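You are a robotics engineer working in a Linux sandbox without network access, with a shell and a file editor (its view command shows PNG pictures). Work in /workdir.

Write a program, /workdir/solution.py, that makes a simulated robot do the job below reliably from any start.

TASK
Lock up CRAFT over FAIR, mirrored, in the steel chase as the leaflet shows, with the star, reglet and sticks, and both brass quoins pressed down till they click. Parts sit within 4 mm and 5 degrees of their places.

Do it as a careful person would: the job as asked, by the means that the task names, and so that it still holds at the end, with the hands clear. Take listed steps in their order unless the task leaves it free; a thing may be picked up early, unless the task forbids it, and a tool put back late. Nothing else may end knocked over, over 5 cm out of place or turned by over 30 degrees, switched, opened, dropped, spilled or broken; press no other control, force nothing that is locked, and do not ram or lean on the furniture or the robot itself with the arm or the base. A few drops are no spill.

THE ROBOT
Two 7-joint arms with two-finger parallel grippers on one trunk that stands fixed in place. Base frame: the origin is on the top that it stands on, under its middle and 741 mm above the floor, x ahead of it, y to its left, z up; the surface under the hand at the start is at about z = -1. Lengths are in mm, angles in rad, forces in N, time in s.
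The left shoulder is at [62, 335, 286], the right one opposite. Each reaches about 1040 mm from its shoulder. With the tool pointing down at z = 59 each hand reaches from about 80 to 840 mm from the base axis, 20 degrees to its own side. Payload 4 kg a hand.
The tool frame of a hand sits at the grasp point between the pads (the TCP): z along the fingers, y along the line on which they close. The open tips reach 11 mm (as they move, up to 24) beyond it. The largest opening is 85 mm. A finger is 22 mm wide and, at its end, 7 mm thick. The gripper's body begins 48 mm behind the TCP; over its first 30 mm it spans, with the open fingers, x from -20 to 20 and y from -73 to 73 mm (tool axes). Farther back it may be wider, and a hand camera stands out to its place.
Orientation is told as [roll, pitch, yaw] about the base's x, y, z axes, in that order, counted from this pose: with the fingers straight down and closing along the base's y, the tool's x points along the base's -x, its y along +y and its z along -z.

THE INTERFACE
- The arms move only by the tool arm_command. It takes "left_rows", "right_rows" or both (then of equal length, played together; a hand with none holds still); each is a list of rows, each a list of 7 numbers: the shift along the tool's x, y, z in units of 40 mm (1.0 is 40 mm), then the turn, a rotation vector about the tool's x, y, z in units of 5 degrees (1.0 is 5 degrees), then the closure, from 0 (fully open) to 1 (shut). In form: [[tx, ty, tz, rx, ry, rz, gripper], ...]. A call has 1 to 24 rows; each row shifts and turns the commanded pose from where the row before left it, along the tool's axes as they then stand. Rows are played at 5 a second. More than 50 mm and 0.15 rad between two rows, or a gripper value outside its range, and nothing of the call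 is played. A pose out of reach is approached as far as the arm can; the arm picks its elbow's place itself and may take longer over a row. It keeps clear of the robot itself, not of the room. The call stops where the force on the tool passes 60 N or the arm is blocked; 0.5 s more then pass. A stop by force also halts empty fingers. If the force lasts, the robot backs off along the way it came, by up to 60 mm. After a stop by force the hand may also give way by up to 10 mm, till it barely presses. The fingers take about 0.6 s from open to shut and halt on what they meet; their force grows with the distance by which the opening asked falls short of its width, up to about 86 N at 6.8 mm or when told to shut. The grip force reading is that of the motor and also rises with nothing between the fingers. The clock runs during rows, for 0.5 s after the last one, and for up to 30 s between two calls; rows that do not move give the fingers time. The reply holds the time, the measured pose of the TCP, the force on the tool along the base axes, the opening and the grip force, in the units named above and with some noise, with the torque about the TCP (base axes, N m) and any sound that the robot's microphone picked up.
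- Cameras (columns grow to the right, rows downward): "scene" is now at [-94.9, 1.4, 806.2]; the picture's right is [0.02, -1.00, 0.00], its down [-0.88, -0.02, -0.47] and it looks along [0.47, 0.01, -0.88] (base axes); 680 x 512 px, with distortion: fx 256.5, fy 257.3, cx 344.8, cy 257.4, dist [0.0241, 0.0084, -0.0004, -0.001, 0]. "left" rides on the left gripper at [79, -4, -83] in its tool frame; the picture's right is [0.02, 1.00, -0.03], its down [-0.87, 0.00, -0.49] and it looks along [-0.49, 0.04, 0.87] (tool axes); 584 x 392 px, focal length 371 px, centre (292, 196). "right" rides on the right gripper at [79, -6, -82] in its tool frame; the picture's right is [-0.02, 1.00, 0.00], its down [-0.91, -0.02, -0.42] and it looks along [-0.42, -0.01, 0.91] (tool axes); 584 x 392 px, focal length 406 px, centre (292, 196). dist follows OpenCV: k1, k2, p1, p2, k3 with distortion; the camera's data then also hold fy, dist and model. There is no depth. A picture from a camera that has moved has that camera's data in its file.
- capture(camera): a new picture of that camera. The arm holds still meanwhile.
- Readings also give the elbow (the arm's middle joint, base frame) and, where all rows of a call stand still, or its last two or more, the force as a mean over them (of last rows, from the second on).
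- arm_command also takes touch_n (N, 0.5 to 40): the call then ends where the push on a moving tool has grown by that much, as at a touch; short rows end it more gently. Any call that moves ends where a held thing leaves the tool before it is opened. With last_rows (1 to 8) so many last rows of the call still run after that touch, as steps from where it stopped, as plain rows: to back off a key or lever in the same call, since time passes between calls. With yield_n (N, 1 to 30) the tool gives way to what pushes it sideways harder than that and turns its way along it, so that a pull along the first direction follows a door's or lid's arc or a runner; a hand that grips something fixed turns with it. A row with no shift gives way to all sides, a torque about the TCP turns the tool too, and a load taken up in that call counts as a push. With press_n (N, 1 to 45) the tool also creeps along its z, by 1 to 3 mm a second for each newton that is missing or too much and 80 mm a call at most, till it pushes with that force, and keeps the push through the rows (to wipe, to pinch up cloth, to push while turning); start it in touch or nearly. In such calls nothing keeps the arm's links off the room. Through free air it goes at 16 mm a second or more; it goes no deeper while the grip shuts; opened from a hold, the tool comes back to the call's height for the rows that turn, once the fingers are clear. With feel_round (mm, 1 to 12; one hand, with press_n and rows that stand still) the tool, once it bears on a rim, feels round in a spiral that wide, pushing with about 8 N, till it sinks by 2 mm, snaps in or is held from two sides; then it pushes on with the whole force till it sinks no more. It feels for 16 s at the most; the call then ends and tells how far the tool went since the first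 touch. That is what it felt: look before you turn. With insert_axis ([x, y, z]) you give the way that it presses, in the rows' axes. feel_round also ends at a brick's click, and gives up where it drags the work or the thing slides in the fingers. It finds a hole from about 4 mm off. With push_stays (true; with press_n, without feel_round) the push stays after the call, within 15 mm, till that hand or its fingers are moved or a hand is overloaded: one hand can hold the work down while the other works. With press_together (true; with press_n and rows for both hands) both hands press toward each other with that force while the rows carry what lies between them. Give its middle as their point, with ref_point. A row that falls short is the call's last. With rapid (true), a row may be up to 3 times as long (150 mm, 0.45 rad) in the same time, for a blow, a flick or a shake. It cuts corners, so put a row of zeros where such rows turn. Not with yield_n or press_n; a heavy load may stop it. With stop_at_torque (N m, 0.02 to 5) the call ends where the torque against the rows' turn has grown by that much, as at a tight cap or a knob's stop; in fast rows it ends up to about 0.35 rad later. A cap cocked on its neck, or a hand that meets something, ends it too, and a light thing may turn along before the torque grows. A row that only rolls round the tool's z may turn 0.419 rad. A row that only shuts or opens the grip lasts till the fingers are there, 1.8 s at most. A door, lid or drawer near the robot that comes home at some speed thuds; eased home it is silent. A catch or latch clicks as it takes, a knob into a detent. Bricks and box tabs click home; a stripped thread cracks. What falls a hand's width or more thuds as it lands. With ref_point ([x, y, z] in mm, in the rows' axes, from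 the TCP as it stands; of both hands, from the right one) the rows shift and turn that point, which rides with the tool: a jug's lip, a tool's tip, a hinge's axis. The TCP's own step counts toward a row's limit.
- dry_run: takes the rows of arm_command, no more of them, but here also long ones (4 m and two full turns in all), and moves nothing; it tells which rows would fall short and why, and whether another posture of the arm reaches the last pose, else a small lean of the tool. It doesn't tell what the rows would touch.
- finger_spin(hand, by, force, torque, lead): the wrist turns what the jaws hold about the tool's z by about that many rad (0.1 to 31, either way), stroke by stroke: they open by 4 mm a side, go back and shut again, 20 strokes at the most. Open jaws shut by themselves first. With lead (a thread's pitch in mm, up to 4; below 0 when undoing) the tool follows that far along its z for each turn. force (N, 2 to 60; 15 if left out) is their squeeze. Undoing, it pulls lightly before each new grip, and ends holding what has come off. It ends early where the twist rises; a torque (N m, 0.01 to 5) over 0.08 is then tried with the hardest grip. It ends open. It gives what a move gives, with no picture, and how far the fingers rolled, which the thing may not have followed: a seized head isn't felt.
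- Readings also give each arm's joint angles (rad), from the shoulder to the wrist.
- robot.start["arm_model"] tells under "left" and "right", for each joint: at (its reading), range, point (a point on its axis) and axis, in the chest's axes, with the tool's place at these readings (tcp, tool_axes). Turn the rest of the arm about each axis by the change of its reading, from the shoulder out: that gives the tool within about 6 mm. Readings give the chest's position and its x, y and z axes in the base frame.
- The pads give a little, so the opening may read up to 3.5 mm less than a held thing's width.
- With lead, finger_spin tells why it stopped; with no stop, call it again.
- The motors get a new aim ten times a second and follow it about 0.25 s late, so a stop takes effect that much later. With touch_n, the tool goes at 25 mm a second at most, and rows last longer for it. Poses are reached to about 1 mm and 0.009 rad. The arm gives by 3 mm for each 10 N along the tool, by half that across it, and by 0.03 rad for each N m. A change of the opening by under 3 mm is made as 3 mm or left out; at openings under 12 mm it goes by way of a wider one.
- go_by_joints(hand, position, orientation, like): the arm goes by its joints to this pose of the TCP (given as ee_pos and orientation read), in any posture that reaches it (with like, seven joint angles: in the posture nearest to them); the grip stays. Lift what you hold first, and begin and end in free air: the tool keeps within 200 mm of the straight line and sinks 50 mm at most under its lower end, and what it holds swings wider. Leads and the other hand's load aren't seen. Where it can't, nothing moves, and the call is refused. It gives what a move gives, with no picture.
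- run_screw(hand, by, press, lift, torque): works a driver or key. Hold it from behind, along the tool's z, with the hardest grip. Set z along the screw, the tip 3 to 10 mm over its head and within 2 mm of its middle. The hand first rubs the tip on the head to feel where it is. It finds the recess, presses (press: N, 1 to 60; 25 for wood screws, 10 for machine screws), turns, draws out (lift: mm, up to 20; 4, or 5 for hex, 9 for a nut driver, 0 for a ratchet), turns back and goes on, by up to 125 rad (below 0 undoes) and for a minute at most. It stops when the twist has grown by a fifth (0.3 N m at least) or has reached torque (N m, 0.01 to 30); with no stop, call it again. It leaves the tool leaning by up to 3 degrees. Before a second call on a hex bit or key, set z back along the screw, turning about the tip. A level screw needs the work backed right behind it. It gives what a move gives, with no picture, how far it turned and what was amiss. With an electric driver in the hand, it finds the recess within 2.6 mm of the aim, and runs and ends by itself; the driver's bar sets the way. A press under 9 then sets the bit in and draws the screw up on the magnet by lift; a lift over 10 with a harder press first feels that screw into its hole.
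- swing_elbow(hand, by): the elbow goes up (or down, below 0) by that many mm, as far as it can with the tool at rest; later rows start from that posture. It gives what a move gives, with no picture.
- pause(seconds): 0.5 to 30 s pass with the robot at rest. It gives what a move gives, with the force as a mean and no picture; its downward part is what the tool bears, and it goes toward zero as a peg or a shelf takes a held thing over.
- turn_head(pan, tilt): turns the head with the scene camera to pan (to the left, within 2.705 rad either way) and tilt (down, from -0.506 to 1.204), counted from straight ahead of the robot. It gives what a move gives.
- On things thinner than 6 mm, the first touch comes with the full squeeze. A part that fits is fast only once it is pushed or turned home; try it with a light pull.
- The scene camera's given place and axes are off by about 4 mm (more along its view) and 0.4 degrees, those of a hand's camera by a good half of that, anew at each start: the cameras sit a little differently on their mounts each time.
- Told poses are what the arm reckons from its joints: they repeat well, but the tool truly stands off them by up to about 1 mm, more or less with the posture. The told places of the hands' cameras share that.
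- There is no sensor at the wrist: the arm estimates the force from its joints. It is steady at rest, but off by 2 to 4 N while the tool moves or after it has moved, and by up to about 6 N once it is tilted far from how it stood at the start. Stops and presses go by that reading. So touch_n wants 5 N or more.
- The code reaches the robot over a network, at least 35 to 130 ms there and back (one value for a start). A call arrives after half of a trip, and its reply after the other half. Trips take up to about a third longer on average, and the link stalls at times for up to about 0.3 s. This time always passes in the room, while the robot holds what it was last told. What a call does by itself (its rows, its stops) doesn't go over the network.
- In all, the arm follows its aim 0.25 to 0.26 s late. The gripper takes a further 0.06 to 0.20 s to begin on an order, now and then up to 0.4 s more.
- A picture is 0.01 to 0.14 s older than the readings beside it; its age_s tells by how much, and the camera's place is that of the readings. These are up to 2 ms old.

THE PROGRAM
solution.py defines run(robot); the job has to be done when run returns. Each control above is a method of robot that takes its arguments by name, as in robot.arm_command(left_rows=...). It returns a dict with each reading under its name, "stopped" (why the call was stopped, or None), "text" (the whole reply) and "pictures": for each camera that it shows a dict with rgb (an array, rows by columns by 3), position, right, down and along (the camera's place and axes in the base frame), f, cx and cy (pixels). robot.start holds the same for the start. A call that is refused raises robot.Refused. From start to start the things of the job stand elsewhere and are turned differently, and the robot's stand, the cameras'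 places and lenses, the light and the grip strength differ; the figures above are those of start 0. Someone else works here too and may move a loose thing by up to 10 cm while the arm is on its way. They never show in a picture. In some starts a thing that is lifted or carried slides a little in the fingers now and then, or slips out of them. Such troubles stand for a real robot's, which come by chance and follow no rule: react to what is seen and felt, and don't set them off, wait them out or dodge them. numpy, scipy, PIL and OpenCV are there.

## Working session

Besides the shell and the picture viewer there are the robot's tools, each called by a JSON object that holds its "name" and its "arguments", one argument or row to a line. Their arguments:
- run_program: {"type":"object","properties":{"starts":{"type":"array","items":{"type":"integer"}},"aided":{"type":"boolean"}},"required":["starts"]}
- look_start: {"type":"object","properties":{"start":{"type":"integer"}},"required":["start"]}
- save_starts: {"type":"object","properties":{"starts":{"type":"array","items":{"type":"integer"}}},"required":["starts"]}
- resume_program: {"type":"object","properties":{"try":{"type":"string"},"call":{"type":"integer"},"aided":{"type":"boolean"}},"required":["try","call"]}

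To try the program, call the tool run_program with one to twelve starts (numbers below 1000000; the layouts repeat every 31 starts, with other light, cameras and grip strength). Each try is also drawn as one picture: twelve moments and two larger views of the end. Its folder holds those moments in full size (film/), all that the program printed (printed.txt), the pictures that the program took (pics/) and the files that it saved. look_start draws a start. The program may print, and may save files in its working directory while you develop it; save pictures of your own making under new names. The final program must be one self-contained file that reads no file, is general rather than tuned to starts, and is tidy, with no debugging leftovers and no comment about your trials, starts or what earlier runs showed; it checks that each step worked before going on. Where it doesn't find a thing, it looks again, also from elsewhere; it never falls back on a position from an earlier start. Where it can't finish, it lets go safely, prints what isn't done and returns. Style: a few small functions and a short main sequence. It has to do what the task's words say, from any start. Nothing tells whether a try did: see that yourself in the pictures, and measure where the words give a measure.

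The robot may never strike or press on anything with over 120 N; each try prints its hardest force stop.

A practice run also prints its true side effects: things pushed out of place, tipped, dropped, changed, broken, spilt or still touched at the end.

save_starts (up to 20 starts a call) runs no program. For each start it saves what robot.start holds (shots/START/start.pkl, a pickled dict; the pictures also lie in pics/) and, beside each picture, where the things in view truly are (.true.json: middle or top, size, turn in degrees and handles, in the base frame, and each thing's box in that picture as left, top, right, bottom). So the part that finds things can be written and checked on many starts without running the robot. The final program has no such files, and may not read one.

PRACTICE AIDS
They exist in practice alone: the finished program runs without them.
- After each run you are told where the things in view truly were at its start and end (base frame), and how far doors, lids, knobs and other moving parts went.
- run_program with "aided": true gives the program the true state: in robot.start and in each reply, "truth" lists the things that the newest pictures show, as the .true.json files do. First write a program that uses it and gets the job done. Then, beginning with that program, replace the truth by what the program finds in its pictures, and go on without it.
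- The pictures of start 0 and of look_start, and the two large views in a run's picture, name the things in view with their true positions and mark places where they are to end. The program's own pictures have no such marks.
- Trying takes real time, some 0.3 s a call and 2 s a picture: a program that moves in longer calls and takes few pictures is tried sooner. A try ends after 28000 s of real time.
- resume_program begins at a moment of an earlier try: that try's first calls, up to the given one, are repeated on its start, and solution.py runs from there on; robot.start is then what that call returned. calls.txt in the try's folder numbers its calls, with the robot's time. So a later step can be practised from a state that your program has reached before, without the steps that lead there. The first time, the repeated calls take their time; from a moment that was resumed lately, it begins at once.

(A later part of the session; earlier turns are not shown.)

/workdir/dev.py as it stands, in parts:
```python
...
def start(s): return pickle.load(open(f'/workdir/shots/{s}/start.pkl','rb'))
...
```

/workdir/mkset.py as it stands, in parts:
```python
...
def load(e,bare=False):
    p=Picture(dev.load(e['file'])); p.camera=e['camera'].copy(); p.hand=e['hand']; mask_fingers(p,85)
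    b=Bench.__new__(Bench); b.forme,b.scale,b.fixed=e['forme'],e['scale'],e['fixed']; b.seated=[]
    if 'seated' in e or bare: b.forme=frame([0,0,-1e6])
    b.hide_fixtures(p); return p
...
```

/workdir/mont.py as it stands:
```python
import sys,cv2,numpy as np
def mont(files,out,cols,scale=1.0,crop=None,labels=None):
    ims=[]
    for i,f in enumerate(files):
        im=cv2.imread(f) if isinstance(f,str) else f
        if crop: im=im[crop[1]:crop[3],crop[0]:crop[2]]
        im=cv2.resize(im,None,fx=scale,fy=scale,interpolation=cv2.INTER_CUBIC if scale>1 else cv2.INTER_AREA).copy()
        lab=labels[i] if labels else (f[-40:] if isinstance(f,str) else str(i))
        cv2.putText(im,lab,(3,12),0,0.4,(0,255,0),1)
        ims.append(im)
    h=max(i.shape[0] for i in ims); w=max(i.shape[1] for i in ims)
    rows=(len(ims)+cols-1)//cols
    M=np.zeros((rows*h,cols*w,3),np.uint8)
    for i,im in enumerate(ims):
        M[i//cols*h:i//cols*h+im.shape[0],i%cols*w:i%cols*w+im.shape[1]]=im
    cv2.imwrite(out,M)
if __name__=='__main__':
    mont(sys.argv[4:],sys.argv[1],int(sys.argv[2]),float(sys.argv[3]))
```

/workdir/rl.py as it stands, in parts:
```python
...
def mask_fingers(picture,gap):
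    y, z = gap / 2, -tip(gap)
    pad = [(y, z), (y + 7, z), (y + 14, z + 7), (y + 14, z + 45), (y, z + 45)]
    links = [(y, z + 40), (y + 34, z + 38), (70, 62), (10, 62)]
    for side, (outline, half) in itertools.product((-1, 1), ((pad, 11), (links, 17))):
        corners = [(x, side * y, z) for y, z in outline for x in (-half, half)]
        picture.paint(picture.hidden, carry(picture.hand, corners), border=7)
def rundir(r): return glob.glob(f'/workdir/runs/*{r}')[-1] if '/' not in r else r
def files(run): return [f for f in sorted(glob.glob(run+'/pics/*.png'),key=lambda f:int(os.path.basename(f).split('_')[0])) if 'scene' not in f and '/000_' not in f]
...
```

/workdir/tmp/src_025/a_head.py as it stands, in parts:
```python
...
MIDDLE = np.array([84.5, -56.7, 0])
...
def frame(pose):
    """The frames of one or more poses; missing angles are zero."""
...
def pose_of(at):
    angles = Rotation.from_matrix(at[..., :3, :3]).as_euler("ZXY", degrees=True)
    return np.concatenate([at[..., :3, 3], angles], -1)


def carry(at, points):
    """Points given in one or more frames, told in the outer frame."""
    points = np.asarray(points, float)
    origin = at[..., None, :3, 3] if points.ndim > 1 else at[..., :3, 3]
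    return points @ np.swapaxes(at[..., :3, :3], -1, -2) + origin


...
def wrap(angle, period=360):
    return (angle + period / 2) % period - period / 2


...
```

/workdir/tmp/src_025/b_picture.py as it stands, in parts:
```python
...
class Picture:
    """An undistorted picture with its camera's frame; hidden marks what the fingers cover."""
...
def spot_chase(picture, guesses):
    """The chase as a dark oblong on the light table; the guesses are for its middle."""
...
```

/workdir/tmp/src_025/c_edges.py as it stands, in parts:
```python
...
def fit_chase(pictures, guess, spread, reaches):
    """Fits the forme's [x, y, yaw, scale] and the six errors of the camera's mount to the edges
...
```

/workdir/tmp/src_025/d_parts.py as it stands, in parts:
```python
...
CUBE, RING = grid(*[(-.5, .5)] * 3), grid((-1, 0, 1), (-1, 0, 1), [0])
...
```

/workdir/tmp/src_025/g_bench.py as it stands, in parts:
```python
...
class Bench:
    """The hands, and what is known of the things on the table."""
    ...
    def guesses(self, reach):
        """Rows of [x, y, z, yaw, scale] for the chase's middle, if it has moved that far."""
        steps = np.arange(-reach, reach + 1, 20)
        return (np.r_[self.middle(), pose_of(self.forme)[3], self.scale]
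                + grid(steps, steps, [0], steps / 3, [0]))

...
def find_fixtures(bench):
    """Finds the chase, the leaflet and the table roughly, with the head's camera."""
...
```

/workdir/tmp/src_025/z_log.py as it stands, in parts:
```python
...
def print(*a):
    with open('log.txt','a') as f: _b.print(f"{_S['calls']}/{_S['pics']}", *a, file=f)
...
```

```bash
cd /workdir && cat > pm.py <<'EOF'
"""pm.py run cols zoom call,call,...  : montage of a final run's pictures by call number"""
import sys,glob,os
from mont import mont
d=glob.glob(f'/workdir/runs/{sys.argv[1]}*')[0]
calls=[l.split() for l in open(d+'/calls.txt')]
caps=[int(c[0]) for c in calls if c[3]=='capture']
fs=sorted(glob.glob(d+'/pics/*.png'),key=lambda f:int(os.path.basename(f).split('_')[0]))[-len(caps):]
m=dict(zip(caps,fs))
if len(sys.argv)==4:
    a,b=map(int,sys.argv[2:]); t=0
    out=[]
    for c in calls:
        if a<=int(c[0])<=b and c[3]!='dry_run': out.append(f"{c[0]}:{'CAP'+m[int(c[0])][-9:-4] if c[3]=='capture' else round(float(c[1])-t,1)}")
        t=float(c[1])
    print(' '.join(out))
else:
    ns=list(map(int,sys.argv[4].split(','))); mont([m[n] for n in ns],'/tmp/m.png',int(sys.argv[2]),float(sys.argv[3]),labels=[f'{n} {m[n][-9:-4]}' for n in ns])
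EOF
python3 pm.py 025_start329 85 540;  python3 pm.py 025_start329 705 1007
```

```text
85:3.0 87:3.0 88:CAPright 90:3.0 92:5.5 93:3.6 94:CAP_left 96:5.4 97:4.4 98:CAP_left 100:2.0 102:2.6 103:CAPright 105:3.0 106:CAPright 108:4.0 110:5.3 111:0.8 112:CAP_left 114:6.2 115:1.6 116:CAP_left 118:3.2 120:2.0 121:CAPright 123:2.0 125:1.8 126:CAP_left 128:4.8 129:CAP_left 131:5.1 134:5.0 135:CAPright 138:1.6 139:2.6 140:2.3 141:1.6 143:4.6 144:CAPright 145:2.9 146:1.4 147:1.6 148:1.0 149:1.8 150:1.4 152:2.2 153:CAPright 155:2.4 156:CAPright 158:3.8 159:CAPright 161:4.6 164:5.4 165:2.6 166:CAP_left 169:1.8 170:2.7 171:1.8 173:5.6 174:2.4 177:6.2 178:3.1 179:CAP_left 182:1.4 183:2.7 184:1.6 186:5.4 187:2.4 190:6.2 191:2.4 192:CAP_left 195:2.1 196:2.6 197:1.8 198:1.4 200:3.6 201:CAP_left 202:2.8 203:1.4 204:1.6 205:1.0 206:1.8 207:1.4 209:3.4 210:CAP_left 213:4.8 214:CAP_left 217:1.3 218:2.6 219:1.6 220:1.6 222:5.2 223:2.5 224:1.6 225:1.4 227:5.4 228:1.6 229:4.1 230:1.2 233:5.5 234:3.1 235:CAPright 238:1.6 239:2.6 240:1.6 241:1.6 243:3.2 244:CAPright 245:2.9 246:1.4 247:1.6 248:1.0 249:1.6 250:1.4 252:2.0 253:CAPright 256:2.2 257:CAPright 260:1.6 261:2.6 262:1.6 263:1.5 265:2.2 266:CAPright 267:2.9 268:1.4 269:1.5 270:1.0 271:1.7 272:1.3 274:2.0 275:CAPright 278:5.3 279:CAPright 282:1.4 283:2.6 284:1.6 285:1.6 287:4.8 288:CAPright 289:2.8 290:1.4 291:1.6 292:1.0 293:1.6 294:1.5 296:2.1 297:CAPright 301:3.3 302:CAPright 305:2.0 306:2.6 307:1.8 308:1.4 310:3.4 311:CAPright 312:3.0 313:1.6 314:1.0 315:1.8 316:1.4 318:3.4 319:2.4 320:2.8 321:1.4 323:3.2 324:CAPright 327:2.3 328:CAPright 331:1.6 332:2.5 333:1.8 334:1.6 336:1.8 337:CAPright 338:2.9 339:1.4 340:1.6 341:1.1 342:1.9 343:1.5 345:2.0 346:CAPright 348:5.5 349:1.4 352:3.5 353:CAP_left 356:2.0 357:2.6 358:1.8 359:1.6 361:3.9 362:CAP_left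 363:2.7 364:1.4 365:1.5 366:1.1 367:1.5 368:1.4 370:2.8 371:CAP_left 373:5.5 374:1.2 377:4.0 378:CAPright 381:1.4 382:2.6 383:1.8 384:1.6 386:5.4 387:CAPright 388:2.9 389:1.4 390:1.6 391:1.0 392:1.6 393:1.6 395:2.0 396:CAPright 398:5.4 399:1.4 401:5.6 402:0.9 403:CAP_left 405:5.4 406:2.0 407:CAP_left 409:3.0 410:CAP_left 412:3.4 413:CAP_left 415:3.7 416:CAP_left 418:2.8 419:CAP_left 421:3.6 422:CAP_left 424:5.4 425:1.2 427:5.4 428:1.4 429:CAP_left 431:5.4 432:1.8 433:CAP_left 435:3.2 436:CAP_left 438:3.6 439:CAP_left 441:3.4 442:CAP_left 444:2.8 445:CAP_left 447:3.6 448:CAP_left 450:5.5 451:1.1 452:6.3 453:1.2 455:5.4 456:1.0 457:CAP_left 459:4.7 460:CAP_left 462:3.2 463:CAP_left 465:3.5 466:CAP_left 468:4.3 469:CAP_left 471:2.8 472:CAP_left 474:3.2 475:CAP_left 477:5.3 478:1.2 480:5.4 481:0.8 482:CAP_left 484:5.4 485:1.6 486:CAP_left 488:3.0 489:CAP_left 491:3.8 492:CAP_left 494:3.2 495:CAP_left 497:3.2 498:CAP_left 500:3.8 501:CAP_left 503:5.4 504:1.0 505:6.3 506:1.2 508:5.4 509:1.8 511:1.2 512:2.5 513:2.2 514:1.4 516:2.0 517:2.4 518:1.5 519:1.4 521:2.5 522:CAPright 525:5.4 526:1.4 527:CAPright 530:5.5 531:1.6 532:2.6 533:2.2 534:1.6 536:5.4 537:1.0 538:CAPright 539:2.9 540:1.4
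705:2.0 706:2.0 707:1.2 709:5.5 710:1.2 714:5.6 715:2.6 716:CAP_left 719:5.4 720:2.6 723:5.5 724:2.5 725:2.6 726:1.8 727:1.4 729:2.9 730:1.6 731:1.4 733:5.5 734:2.4 736:5.4 737:1.0 738:CAP_left 740:4.7 741:CAP_left 743:3.0 744:CAP_left 746:3.6 747:CAP_left 749:3.6 750:CAP_left 752:3.4 753:CAP_left 755:3.2 756:CAP_left 758:5.2 759:CAP_left 762:5.4 763:2.4 764:6.3 765:1.2 768:6.2 769:2.4 770:CAP_left 773:6.1 774:2.4 777:6.2 778:2.4 779:2.6 780:2.4 782:5.4 783:2.3 785:5.6 786:1.0 787:CAP_left 789:3.8 790:CAP_left 792:3.0 793:CAP_left 795:3.6 796:CAP_left 798:3.8 799:CAP_left 801:2.8 802:CAP_left 804:3.2 805:CAP_left 808:5.6 809:1.3 812:5.4 813:2.4 814:CAP_left 817:5.6 818:2.4 821:5.6 822:2.4 823:2.5 824:1.8 825:1.2 826:1.8 827:1.6 829:5.4 830:2.4 832:5.6 833:1.0 834:CAP_left 836:3.8 837:CAP_left 839:3.2 840:CAP_left 842:3.6 843:CAP_left 845:3.6 846:CAP_left 848:2.9 849:CAP_left 851:3.6 852:CAP_left 854:5.4 855:1.2 857:5.4 858:0.8 859:CAPright 861:5.4 862:0.8 866:5.6 867:2.4 868:CAP_left 871:5.6 872:2.3 875:5.5 876:2.5 877:2.5 878:1.8 879:1.4 881:5.4 882:0.8 884:4.4 885:2.5 886:1.8 887:1.6 888:1.4 890:5.4 891:3.3 892:1.0 894:2.2 895:2.3 896:1.7 897:1.4 900:1.8 901:CAPright 904:1.6 905:2.6 906:1.6 907:1.4 909:3.2 910:CAPright 911:2.7 912:1.3 914:4.2 915:2.2 916:1.6 917:1.6 918:1.6 920:5.0 922:5.3 923:1.0 924:CAP_left 926:4.6 927:CAP_left 929:3.2 930:CAP_left 932:2.4 933:CAP_left 935:5.0 936:CAP_left 938:3.0 939:CAP_left 941:3.8 942:CAP_left 945:2.6 946:CAP_left 948:5.4 949:1.6 952:5.2 953:2.6 954:1.5 956:5.1 958:5.6 959:1.0 960:CAP_left 962:4.0 963:CAP_left 965:3.0 966:CAP_left 968:3.6 969:CAP_left 971:3.4 972:CAP_left 974:2.8 975:CAP_left 977:3.8 978:CAP_left 980:5.4 981:0.8 984:5.0 985:CAPright 988:1.8 989:2.6 990:1.6 991:1.6 993:2.7 994:CAPright 995:2.7 996:1.4 997:1.2 998:1.8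 999:1.4 1001:1.2 1002:3.2 1003:1.0 1004:1.6 1006:5.4 1007:1.8
```

```bash
cd /workdir && python3 pm.py 025_start329 3 0.9 166,179,192,201,387,396,901,910,924,927,985,994
```

```text
(no output)
```

View /tmp/m.png

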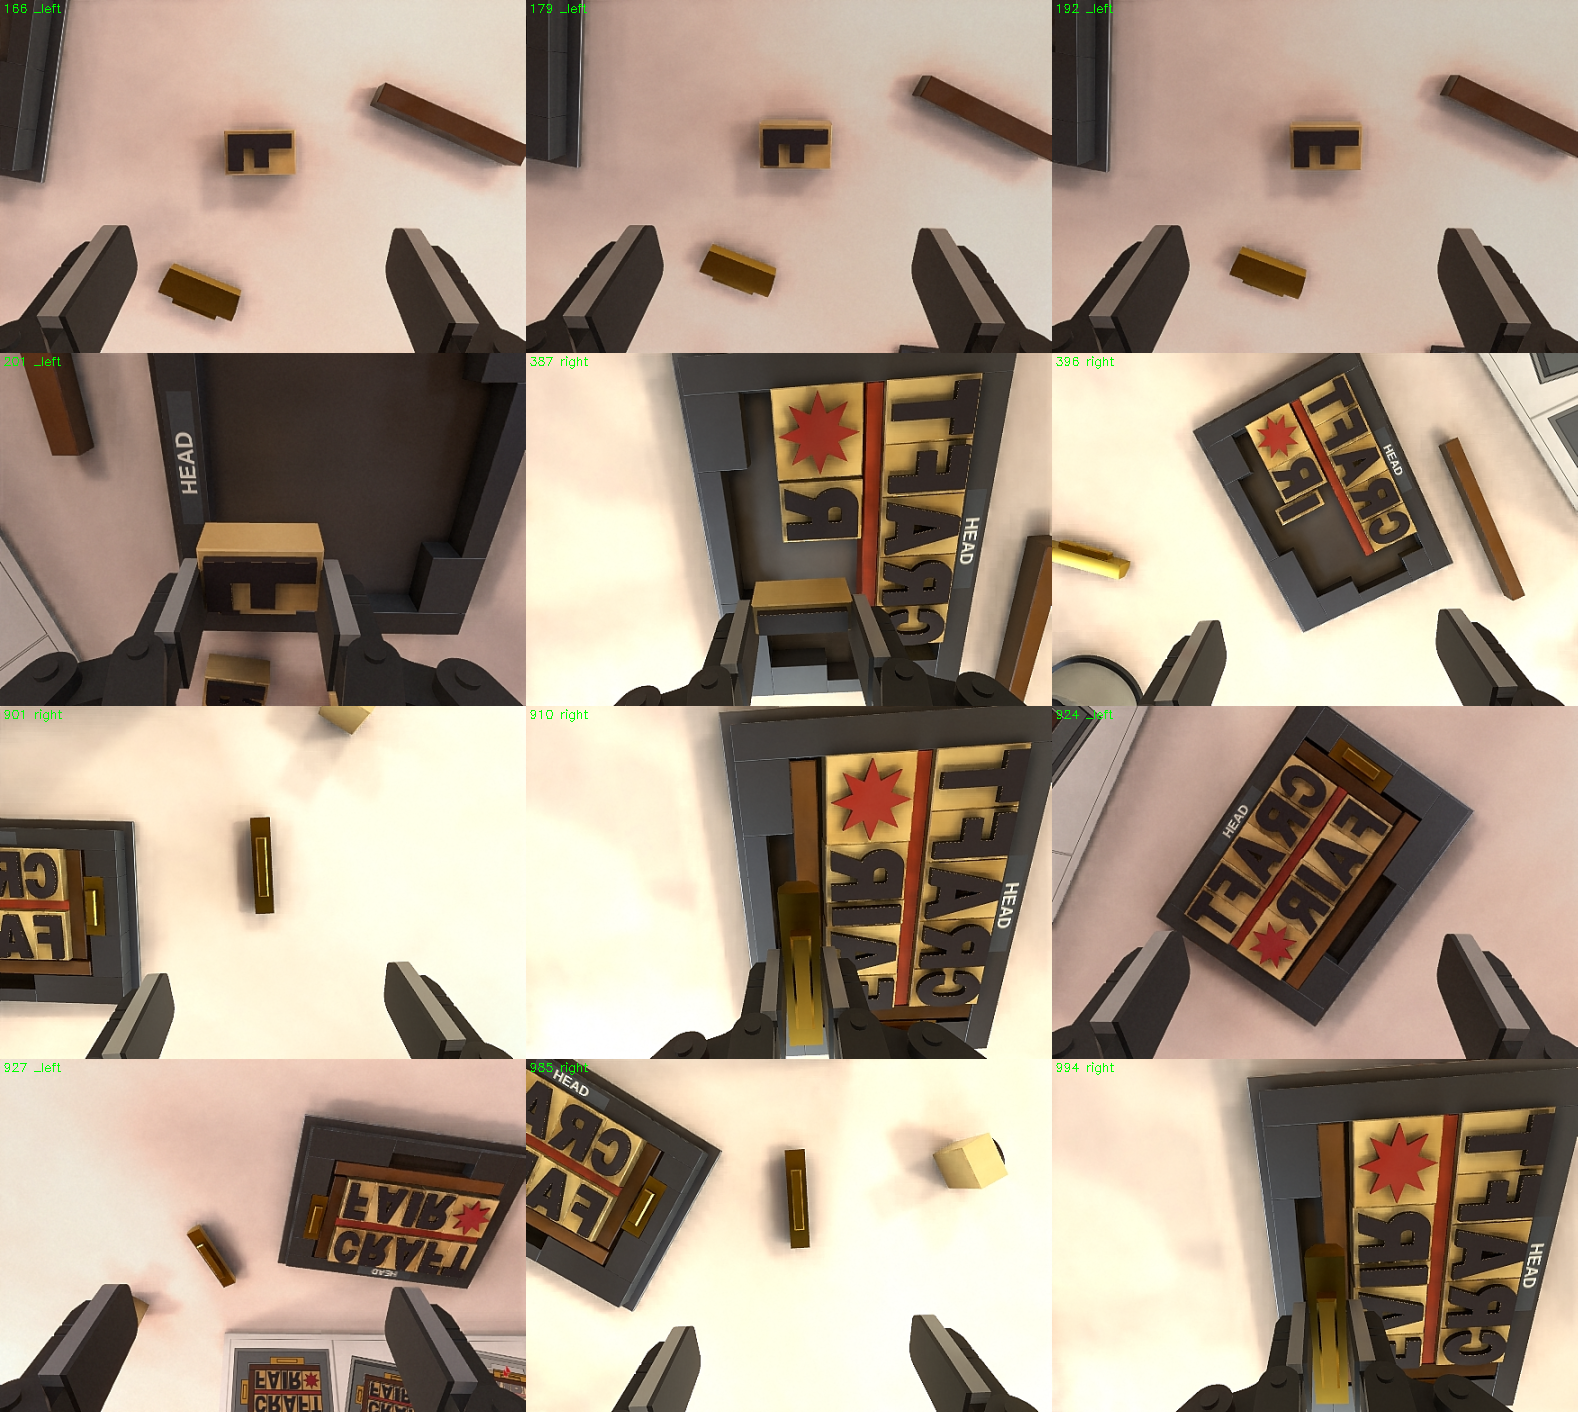

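```bash
cd /workdir && cat dev.py | head -40; cat rl.py | tail -n +13; ls runs/025_start329/pics | head -12; cat runs/025_start329/pics/$(ls runs/025_start329/pics | grep left.json | sed -n 2p); python3 pm.py 025_start329 1 84; python3 pm.py 026_start329 1 84
```

```text
import numpy as np, cv2, json, pickle, glob
from mont import mont
def load(path):
    path=path.replace('.png','').replace('.json','')
    d=json.load(open(path+'.json')); d={k:(np.array(v) if isinstance(v,list) else v) for k,v in d.items()}
    d['rgb']=cv2.imread(path+'.png')[:,:,::-1].copy(); return d
def proj(p,X):
    X=np.asarray(X,float)-p['position']; z=X@p['along']; x=X@p['right']/z; y=X@p['down']/z
    if 'dist' in p:
        k1,k2,p1,p2,k3=p['dist']; r=x*x+y*y; k=1+k1*r+k2*r*r+k3*r**3
        x,y=x*k+2*p1*x*y+p2*(r+2*x*x),y*k+p1*(r+2*y*y)+2*p2*x*y
    return np.stack([p['f']*x+p['cx'],p.get('fy',p['f'])*y+p['cy']],-1)
def top(p,c,size,res,z,yaw=0):
    "x up, y left"
    h,w=int(size[0]/res),int(size[1]/res)
    i,j=np.mgrid[:h,:w]; a=-(i-(h-1)/2)*res; b=-(j-(w-1)/2)*res
    cs,sn=np.cos(yaw),np.sin(yaw)
    X=np.stack([c[0]+cs*a-sn*b,c[1]+sn*a+cs*b,np.full(a.shape,z)],-1)
    uv=proj(p,X).astype(np.float32)
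    return cv2.remap(p['rgb'],uv[...,0],uv[...,1],cv2.INTER_CUBIC)
def start(s): return pickle.load(open(f'/workdir/shots/{s}/start.pkl','rb'))
def truth(s):
    out=[]
    for c in('scene','left','right'):
        for t in json.load(open(f'/workdir/shots/{s}/pics/000_{c}.true.json'))['things']:
            if not any(o['name']==t['name'] and o['centre']==t['centre'] for o in out): out.append(t)
    return out
def plane(p,o,a,b,ra,rb,res,gain=1,step=20):
    A=np.arange(ra[0],ra[1],res); B=np.arange(rb[1],rb[0],-res)
    X=np.array(o)+A[None,:,None]*np.array(a)+B[:,None,None]*np.array(b)
    uv=proj(p,X).astype(np.float32); im=cv2.remap(p['rgb'],uv[...,0],uv[...,1],cv2.INTER_CUBIC)
    im=np.clip(im*float(gain),0,255).astype(np.uint8)[:,:,::-1].copy(); ov=im.copy()
    for k in range(-1000,1001,step):
        c=int(round((k-ra[0])/res)); r=int(round((rb[1]-k)/res))
        cv2.line(ov,(c,0),(c,9999),(255,255,0)); cv2.line(ov,(0,r),(9999,r),(255,255,0))
    im=cv2.addWeighted(im,.75,ov,.25,0)
    for k in range(-1000,1001,step*2):
        c=int(round((k-ra[0])/res)); r=int(round((rb[1]-k)/res))
        cv2.putText(im,str(k),(c-8,10),0,.35,(255,0,255)); cv2.putText(im,str(k),(0,r+3),0,.35,(255,0,255))
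    return im
def rundir(r): return glob.glob(f'/workdir/runs/*{r}')[-1] if '/' not in r else r
def files(run): return [f for f in sorted(glob.glob(run+'/pics/*.png'),key=lambda f:int(os.path.basename(f).split('_')[0])) if 'scene' not in f and '/000_' not in f]
def getpic(run,n):
    """picture number n (1-based as in the log) and a bench as it was then"""
    run=rundir(run); m=pickle.load(open(run+'/meta.pkl','rb'))[n-1]; f=files(run)[n-1]
    p=Picture(dev.load(f)); p.camera=m['camera']; p.hand=m['hand']; p.file=f; p.meta=m; mask_fingers(p,m['gap'])
    b=Bench.__new__(Bench); b.forme,b.scale,b.fixed=m['forme'],m['scale'],m['fixed']; b.loose=[Part(*q) for q in m['loose']]; b.hands=[]; b.done=PLACES[:len(m.get('seated',[]))]; b.sought=(); b.top=solid(b.in_forme(*MIDDLE),(-675,-400,-999),(675,400,999),0); b.scene=Picture(dev.load(sorted(glob.glob(run+'/pics/*scene.png'))[-1]))
    return p,b
def draw(p,parts,img=None,z=2):
    img=cv2.resize(np.uint8(np.clip(p.rgb,0,255)),None,fx=z,fy=z,interpolation=cv2.INTER_CUBIC) if img is None else img
    for q in parts:
        at=frame(q.pose)*[q.scale,q.scale,q.scale,1]; _,pieces,face=shape(q.kind)
        P=lambda x:np.int32(((p.project(carry(at,x))+.5)*z-.5)*16)
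        for pc in pieces: cv2.polylines(img,[cv2.convexHull(P(pc))],True,(0,255,0) if q.sure else (0,160,255),1,cv2.LINE_AA,4)
        for l in face[1:]: cv2.polylines(img,[P(x) for x in l],True,(0,255,255),1,cv2.LINE_AA,4)
        u=np.int32(p.project(q.pose[:3])*z); cv2.putText(img,f'{q.kind} {q.score:.0f}',(int(u[0])+20,int(u[1])-30),0,.55,(255,0,255),2)
    return img
def sheet(imgs,cols,out='/tmp/m.png'):
    from PIL import Image
    h,w=max(i.shape[0] for i in imgs),max(i.shape[1] for i in imgs); S=np.zeros((-(-len(imgs)//cols)*h,cols*w,3),np.uint8)
    for k,i in enumerate(imgs): S[k//cols*h:k//cols*h+i.shape[0],k%cols*w:k%cols*w+i.shape[1]]=i
    Image.fromarray(S).save(out)
if __name__=='__main__':
    imgs=[]; z=float(sys.argv[2])
    for a in sys.argv[3:]:
        r,ns=a.split(':')
        for n in ns.split(','):
            p,b=getpic(r,int(n)); i=draw(p,[],z=z); cv2.putText(i,f'{r}:{n}',(4,16),0,.55,(0,255,0),2); imgs.append(i)
    sheet(imgs,int(sys.argv[1]))
000_left.json
000_left.png
000_right.json
000_right.png
000_scene.json
000_scene.png
012_scene.json
012_scene.png
025_left.json
025_left.png
028_left.json
028_left.png
{"position": [328.2, -81.9, 357.0], "right": [-0.0422, 0.9987, -0.0269], "down": [0.9961, 0.0442, 0.077], "along": [0.078, -0.0235, -0.9967], "f": 379.7, "cx": 292.0, "cy": 196.0, "age_s": 0.03}1:1.6 2:1.6 3:2.7 4:9.5 5:1.2 6:2.8 7:9.5 8:1.2 9:CAPscene 11:5.6 12:1.3 13:1.0 14:3.8 15:1.2 17:5.4 18:1.2 19:CAP_left 21:3.0 22:CAP_left 24:3.4 25:CAP_left 27:3.5 28:CAP_left 30:2.9 31:CAP_left 33:3.2 34:CAP_left 36:5.4 37:1.2 38:6.2 39:1.2 41:5.4 42:1.7 43:1.0 44:3.8 45:1.3 47:5.4 48:CAPright 50:2.8 51:CAPright 53:3.4 54:CAPright 56:3.4 57:CAPright 59:2.7 60:CAPright 62:3.2 63:CAPright 65:3.8 66:CAPright 68:3.8 69:CAPright 71:2.8 72:CAPright 74:4.0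 76:3.0 77:CAP_left 79:4.0 80:CAP_left 82:4.4 83:CAP_left
1:1.6 2:1.6 3:2.6 4:9.6 5:1.2 6:2.8 7:9.5 8:1.2 9:CAPscene 11:5.4 12:1.2 13:1.0 14:3.9 15:1.2 17:5.4 18:1.2 19:CAP_left 21:3.0 22:CAP_left 24:3.4 25:CAP_left 27:3.5 28:CAP_left 30:2.9 31:CAP_left 33:3.2 34:CAP_left 36:5.4 37:1.2 38:6.3 39:1.4 41:5.5 42:1.6 43:1.0 44:4.1 45:1.2 47:5.4 48:CAPright 50:2.8 51:CAPright 53:3.4 54:CAPright 56:3.4 57:CAPright 59:2.8 60:CAPright 62:3.2 63:CAPright 65:3.8 66:CAPright 68:3.8 69:CAPright 71:2.8 72:CAPright 74:4.0 76:3.0 77:CAP_left 79:4.2 80:CAP_left 82:4.4 83:CAP_left
```

```bash
cd /workdir && cat > t40.py <<'EOF'
from rl import *
import rl
def loadpics(run,idx,name,shift,start):
    fs=files(rundir(run)); out=[]
    p0=Picture(dev.load(rundir(run)+f'/pics/000_{name}.png'))
    for i in idx:
        p=Picture(dev.load(fs[i])); p.camera=frame([0,0,shift])@p.camera
        p.hand=p.camera@np.linalg.inv(start[name]); mask_fingers(p,85); out.append(p)
    return out
if __name__=='__main__':
  m=pickle.load(open(rundir('026_start329')+'/meta.pkl','rb'))
  mount={'left':np.linalg.inv(m[0]['hand'])@m[0]['camera'],'right':np.linalg.inv(m[6]['hand'])@m[6]['camera']}
  for run in ('025_start329','026_start329'):
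    b=Bench.__new__(Bench); sc=dev.load(sorted(glob.glob(rundir(run)+'/pics/*scene.png'))[-1])
    b.robot=type('R',(),dict(capture=lambda s,camera:{'pictures':{'scene':sc}}))(); find_fixtures(b)
    for name,idx,sh in (('left',range(6),4.33),('right',range(6,12),4.69)):
        pictures=loadpics(run,idx,name,sh,mount)
        rough = np.median([spot_chase(picture, b.guesses(0))[0] for picture in pictures], 0)
        r=(rough + b.guesses(0)[0]) / 2
        corner = carry(frame(r[:4]), -MIDDLE * r[4])[:2]
        res=[fit_chase(pictures, np.r_[corner + o, r[3:], np.zeros(6)], np.array([10, 10, 5, .1, 3, 3, 8, .5, .5, .5]), (10, 7, 4, 3, 2, 2)) for o in 9*RING[:,:2]]
        for f,s in sorted(res,key=lambda x:-x[1])[:4]: print(run,name,f,f[3].round(4),round(s,3))
        fit=max(res,key=lambda x:x[1])[0]; b.forme, b.scale = frame([*fit[:2], 0, fit[2]]), fit[3]
EOF
python3 t40.py; grep -n "saw\|search" runs/026_start329/log.txt | head -20 | cut -c1-400
```

```text
fixtures [323.5   37.5   -4.    83.75   0.99] 0.8296111480744656 509.72537925631934 66.07754730701943 274.0 0.8887499999999999 0.5328541462411598 [319.5    9.5   -4.    91.25   1.01] 0.7204190127893789
025_start329 left [389.34 110.01 -96.35   1.    -4.18   4.96   5.99  -0.12   0.32   0.1 ] 0.9978 0.889
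025_start329 left [383.84 117.27 -96.4    1.     3.16  -1.16   5.94  -0.09   0.18   0.13] 0.9967 0.88
025_start329 left [384.08 117.3  -96.43   1.     3.19  -1.83   4.94  -0.08   0.07   0.13] 1.0005 0.876
025_start329 left [383.99 117.2  -96.43   1.     2.73  -2.15   4.88  -0.08   0.01   0.19] 0.9997 0.875
025_start329 right [384.1  117.9  -96.31   1.     0.15   0.26  -0.37  -0.03  -0.24   0.06] 1.0008 0.968
025_start329 right [384.21 117.83 -96.35   1.     0.27   0.46  -0.51   0.01  -0.21   0.05] 1.0024 0.957
025_start329 right [384.2  117.81 -96.35   1.     0.38   0.49  -0.42   0.    -0.2    0.03] 1.0021 0.954
025_start329 right [384.19 117.81 -96.35   1.     0.27   0.46  -0.42  -0.    -0.21   0.05] 1.0021 0.951
fixtures [323.5   37.5   -4.    83.75   0.99] 0.8295213780352634 509.72537925631934 66.07754730701943 274.0 0.8887499999999999 0.5329114220022493 [319.5    9.5   -4.    91.25   1.01] 0.7203773845238743
026_start329 left [384.31 117.4  -96.45   1.     2.53  -2.22   4.45  -0.07  -0.02   0.22] 1.0019 0.896
026_start329 left [384.28 117.34 -96.45   1.     2.54  -2.25   4.54  -0.06  -0.02   0.22] 1.0013 0.883
026_start329 left [384.31 117.28 -96.45   1.     2.51  -2.4    4.5   -0.06  -0.05   0.22] 1.001 0.88
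026_start329 left [384.33 117.38 -96.46   1.     2.48  -2.27   4.4   -0.07  -0.03   0.22] 1.0019 0.879
026_start329 right [384.32 117.94 -96.36   1.     0.4    0.27  -0.62   0.01  -0.22   0.04] 1.0024 0.935
026_start329 right [384.3  117.9  -96.36   1.     0.48   0.45  -0.54   0.01  -0.2    0.03] 1.0013 0.927
026_start329 right [384.33 117.92 -96.37   1.     0.61   0.37  -0.59   0.01  -0.21   0.01] 1.0022 0.927
026_start329 right [384.28 117.93 -96.37   1.     0.63   0.46  -0.67   0.01  -0.2    0.  ] 1.0022 0.922
13:63/12   search [178. 140.   0.]
14:66/13    saw [('star', [308, 212, 3, 0, 0], 306, True, 143), ('R', [388, 190, 254, 0, 0], 318, True, 240), ('long quoin', [100, 123, 132, 90, 0], 212, True, 159), ('short quoin', [170, -162, 253, 90, 0], 64, False, 60), ('long stick', [429, -48, 84, 0, 0], 170, True, 100)]
15:66/13   search [ 238. -190.    0.]
16:69/14    saw [('F', [495, -328, 320, 0, 0], 281, True, 188), ('T', [359, -203, 126, 0, 0], 235, True, 154), ('C', [312, -412, 208, 0, 0], 273, True, 252), ('F', [257, -192, 6, 0, 0], 234, True, 152), ('S', [472, -237, 62, 90, 0], 98, False, 42), ('short quoin', [170, -163, 252, 90, 0], 120, True, 112), ('short stick', [282, -299, 70, 0, 0], 127, True, 58)]
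17:69/14   search [ 478. -190.    0.]
18:72/15    saw [('I', [500, -438, 64, 0, 0], 190, True, 117), ('S', [470, -237, 54, 90, 0], 100, True, 23), ('I', [282, -306, 162, 0, 0], 65, False, 45)]
19:72/15   search [388. 350.   0.]
20:77/16    saw [('O', [403, 324, 138, 0, 0], 332, True, 204), ('A', [255, 397, 187, 0, 0], 309, True, 201), ('A', [177, 419, 276, 0, 0], 329, False, 216), ('R', [438, 381, 223, 0, 0], 308, True, 223), ('reglet', [273, 331, 172, 0, 0], 226, True, 11)]
21:77/16   search [148. 500.   0.]
22:80/17    saw [('A', [177, 418, 274, 0, 0], 314, True, 211)]
23:80/17   search [598. 410.   0.]
24:83/18    saw []
25:83/18   search [ 178. -490.    0.]
26:88/19    saw [('short stick', [281, -300, 70, 0, 0], 112, True, 92)]
28:93/20    saw [('T', [359, -204, 126, 0, 0], 231, True, 156)]
43:122/24    saw [('F', [257, -193, 5, 0, 0], 250, True, 169)]
56:148/28    saw [('A', [255, 397, 188, 0, 0], 337, True, 219)]
61:168/30    saw [('A', [168, 160, 180, 0, 0], 286, True, 170)]
73:191/34    saw [('R', [388, 190, 256, 0, 0], 287, True, 191)]
85:214/38    saw [('C', [313, -414, 208, 0, 0], 272, True, 239)]
```

```bash
cd /workdir && cat > t41.py <<'EOF'
from rl import *
import re as _re
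for d in sorted(glob.glob('runs/0[12]*_start*')):
    if not os.path.exists(d+'/meta.pkl') or int(d[5:8])<17: continue
    m=pickle.load(open(d+'/meta.pkl','rb'))
    if len(m)<13: continue
    cal=[l for l in open(d+'/log.txt') if 'calibrated' in l]
    out=d[5:]
    for k,l in enumerate(cal[:2]):
        ms=m[6*k:6*k+6]; y=np.array([pose_of(x['hand'])[3] for x in ms]); R=abs(np.exp(1j*np.radians(y)).mean())
        f=np.array(_re.findall(r'\[([^\]]*)\]',l)[2].split(),float)
        out+=f" | {wrap(y-y[0]).round().astype(int).tolist()} R={R:.2f} {f[:2].round(1)} {f[4:7].round(1)} {float(l.split()[-1]):.2f}"
    print(out,len(cal))
EOF
python3 t41.py
```

```text
017_start221 | [0, 20, 110, -160, -160, -75] R=0.06 [ 584.  -115.2] [-0.2  2.9  0.8] 0.83 | [0, 0, 90, -180, -180, -95] R=0.01 [ 605. -136.] [  0.9   0.2 -17.1] 0.66 2
017_start224 | [0, 0, 90, 180, -180, -95] R=0.02 [270.8 125.7] [-1.3 -1.7 -7.5] 0.89 | [0, 0, 90, -180, -180, -95] R=0.01 [271.2 126.6] [ 1.4 -3.7  0.1] 0.95 2
017_start227 | [0, 0, 90, 180, 180, -95] R=0.01 [389.3 118. ] [ 1.3  1.4 -5.7] 0.96 | [0, 0, 90, 179, 180, -96] R=0.02 [389.5 118.3] [0.8 0.1 1.4] 0.96 2
017_start36 | [0, 0, 90, 180, 180, -95] R=0.01 [384.9 133.8] [1.1 0.5 1.4] 0.86 | [0, 0, 90, 180, 180, -95] R=0.01 [385.1 133.9] [0.7 0.9 1.3] 0.87 2
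018_start256 | [0, 0, 90, -180, -180, -95] R=0.02 [374.  178.6] [-0.5  1.4 -1.2] 0.83 | [0, 0, 90, 180, 180, -95] R=0.01 [374.2 178.6] [ 0.8 -2.  -1. ] 0.88 2
019_start221 | [0, 20, 110, -160, -160, -75] R=0.06 [ 584.  -115.2] [-1.1  2.7  1. ] 0.81 | [0, 0, 90, -180, -180, -95] R=0.01 [ 583.6 -114.5] [ 0.9 -0.7 -2.4] 0.89 2
019_start254 | [0, 0, 90, -180, -180, -95] R=0.01 [560.2 -54.4] [-0.3  2.2 -1.2] 0.85 | [0, 0, 90, -180, -180, -95] R=0.01 [560.3 -54.3] [ 0.8 -2.   2.4] 0.83 2
019_start257 | [0, 0, 90, -180, -180, -95] R=0.02 [394.3  57.1] [-3.2  0.3  3. ] 0.95 | [0, 0, 90, 180, 180, -95] R=0.02 [393.9  57.8] [-0.8  0.4 -2.9] 0.96 2
019_start260 | [0, 0, 90, 180, 180, -95] R=0.02 [316.8  15.6] [ 0.5  0.9 -1. ] 0.90 | [0, 0, 90, 180, 180, -95] R=0.01 [316.6  16.8] [ 2.7 -0.3 -0.5] 0.89 2
019_start264 | [0, 0, 90, 180, -180, -95] R=0.01 [317.1  57.9] [-1.2 -1.2  5. ] 0.80 | [0, 0, 90, 180, 180, -95] R=0.01 [316.5  58.4] [1.7 0.2 1.3] 0.83 2
019_start271 | [0, 0, 90, -180, -180, -95] R=0.01 [340.  105.4] [-0.6 -2.5  1.4] 0.92 | [0, 0, 90, -180, -180, -95] R=0.01 [340.4 104.9] [-0.2  1.6  5.1] 0.89 2
019_start273 | [0, 0, 90, 180, 180, -95] R=0.01 [376.5 106.5] [-0.5 -1.3  1.7] 0.90 | [0, 0, 90, -180, -180, -95] R=0.01 [378.1 107. ] [-0.  -1.  -0.8] 0.86 2
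019_start276 | [0, 0, 90, -180, -180, -94] R=0.01 [383.3 117.5] [ 2.2 -1.   3.2] 0.84 | [0, 0, 90, 180, 180, -95] R=0.01 [382.8 116.9] [ 0.9  0.  -1.2] 0.83 2
023_start282 | [0, 0, 90, 180, 180, -95] R=0.01 [385.9  12. ] [-2.2 -1.5  1.4] 0.88 | [0, 0, 90, 180, -180, -95] R=0.01 [385.8  12.6] [ 2.4 -1.5  1.8] 0.89 2
023_start290 | [0, 0, 90, 180, 180, -95] R=0.01 [377.1 182.3] [0.4 0.2 4.4] 0.81 | [0, 0, 90, 180, 180, -95] R=0.01 [377.9 181.2] [4.4 0.5 6.2] 0.80 2
023_start291 | [0, 0, 90, 180, -180, -95] R=0.01 [316.7  16.3] [ 1.4 -3.  -0.2] 0.93 | [0, 0, 90, -179, -180, -115] R=0.07 [317.2  16.5] [-0.4  1.3  3. ] 0.90 2
023_start292 | [0, 0, 90, 180, -180, -95] R=0.01 [352.6 195.9] [0.6 2.7 1. ] 0.90 | [0, 0, 90, 180, 180, -95] R=0.01 [352.3 197.4] [-1.3 -0.2 -4.5] 0.87 2
023_start294 | [0, 0, 90, 180, 180, -95] R=0.01 [378.  -36.7] [ 2.  -1.7  1.3] 0.91 | [0, 0, 90, -180, 180, -95] R=0.01 [378.1 -36.5] [ 2.6  3.  -1. ] 0.94 2
023_start295 | [0, 0, 90, 180, -180, -95] R=0.01 [317.3  57.3] [-0.8  0.3 -1.3] 0.92 | [0, 0, 90, 180, 180, -95] R=0.01 [317.9  58.1] [ 0.1  0.3 -3.2] 0.91 2
023_start302 | [0, 0, 90, 180, 180, -95] R=0.01 [341.5 105.3] [-1.1  2.5 -5.2] 0.89 | [0, 0, 90, 180, -180, -95] R=0.01 [340.8 105.1] [ 0.5 -2.  -7.8] 0.91 2
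023_start306 | [0, 0, 89, 179, 180, -95] R=0.01 [395.2 118.2] [-1.1  1.4  1.9] 0.88 | [0, 0, 90, -180, -180, -95] R=0.01 [394.6 119.4] [1.6 1.4 2.4] 0.91 2
024_start282 | [0, 0, 90, 180, 180, -95] R=0.01 [385.8  12.3] [-1.5 -1.   1. ] 0.85 | [0, 0, 90, -180, -180, -95] R=0.01 [386.   12.6] [ 2.1 -2.5  1.9] 0.93 2
024_start291 | [0, 0, 90, -180, -180, -95] R=0.01 [316.8  16.4] [ 0.9 -3.  -0.7] 0.92 | [0, 0, 90, 180, 180, -96] R=0.02 [317.2  16.6] [0.  1.5 4.1] 0.89 2
024_start297 | [0, 0, 90, 180, 180, -95] R=0.01 [376.6  86.3] [-0.1 -0.4  4.8] 0.97 | [0, 0, 90, -180, 180, -95] R=0.01 [376.9  87.1] [ 2.   1.2 -0.8] 0.97 2
024_start301 | [0, 0, 90, -180, -180, -95] R=0.01 [378.1  74.2] [ 0.8  0.3 -2.6] 0.95 | [0, 0, 90, -180, -180, -95] R=0.01 [376.9  59.2] [-0.4  0.6 -1.4] 0.88 2
024_start305 | [0, 0, 90, -180, 180, -95] R=0.01 [365.3  59.1] [ 1.2  0.6 -3.5] 0.92 | [0, 0, 90, 180, 180, -95] R=0.01 [366.2  60.8] [ 0.9 -1.3  5.1] 0.92 2
024_start308 | [0, 0, 90, 180, 180, -95] R=0.01 [381.3  40.8] [ 0.7 -0.3 -2. ] 0.94 | [0, 0, 90, -180, 180, -95] R=0.01 [379.7  42.3] [ 0.8 -0.8  4. ] 0.89 2
026_start329 | [0, 0, 90, 179, 180, -95] R=0.01 [384.3 117.4] [ 2.5 -2.3  4.4] 0.89 | [0, 0, 90, 180, 180, -95] R=0.01 [384.3 118. ] [ 0.4  0.2 -0.6] 0.93 2
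```

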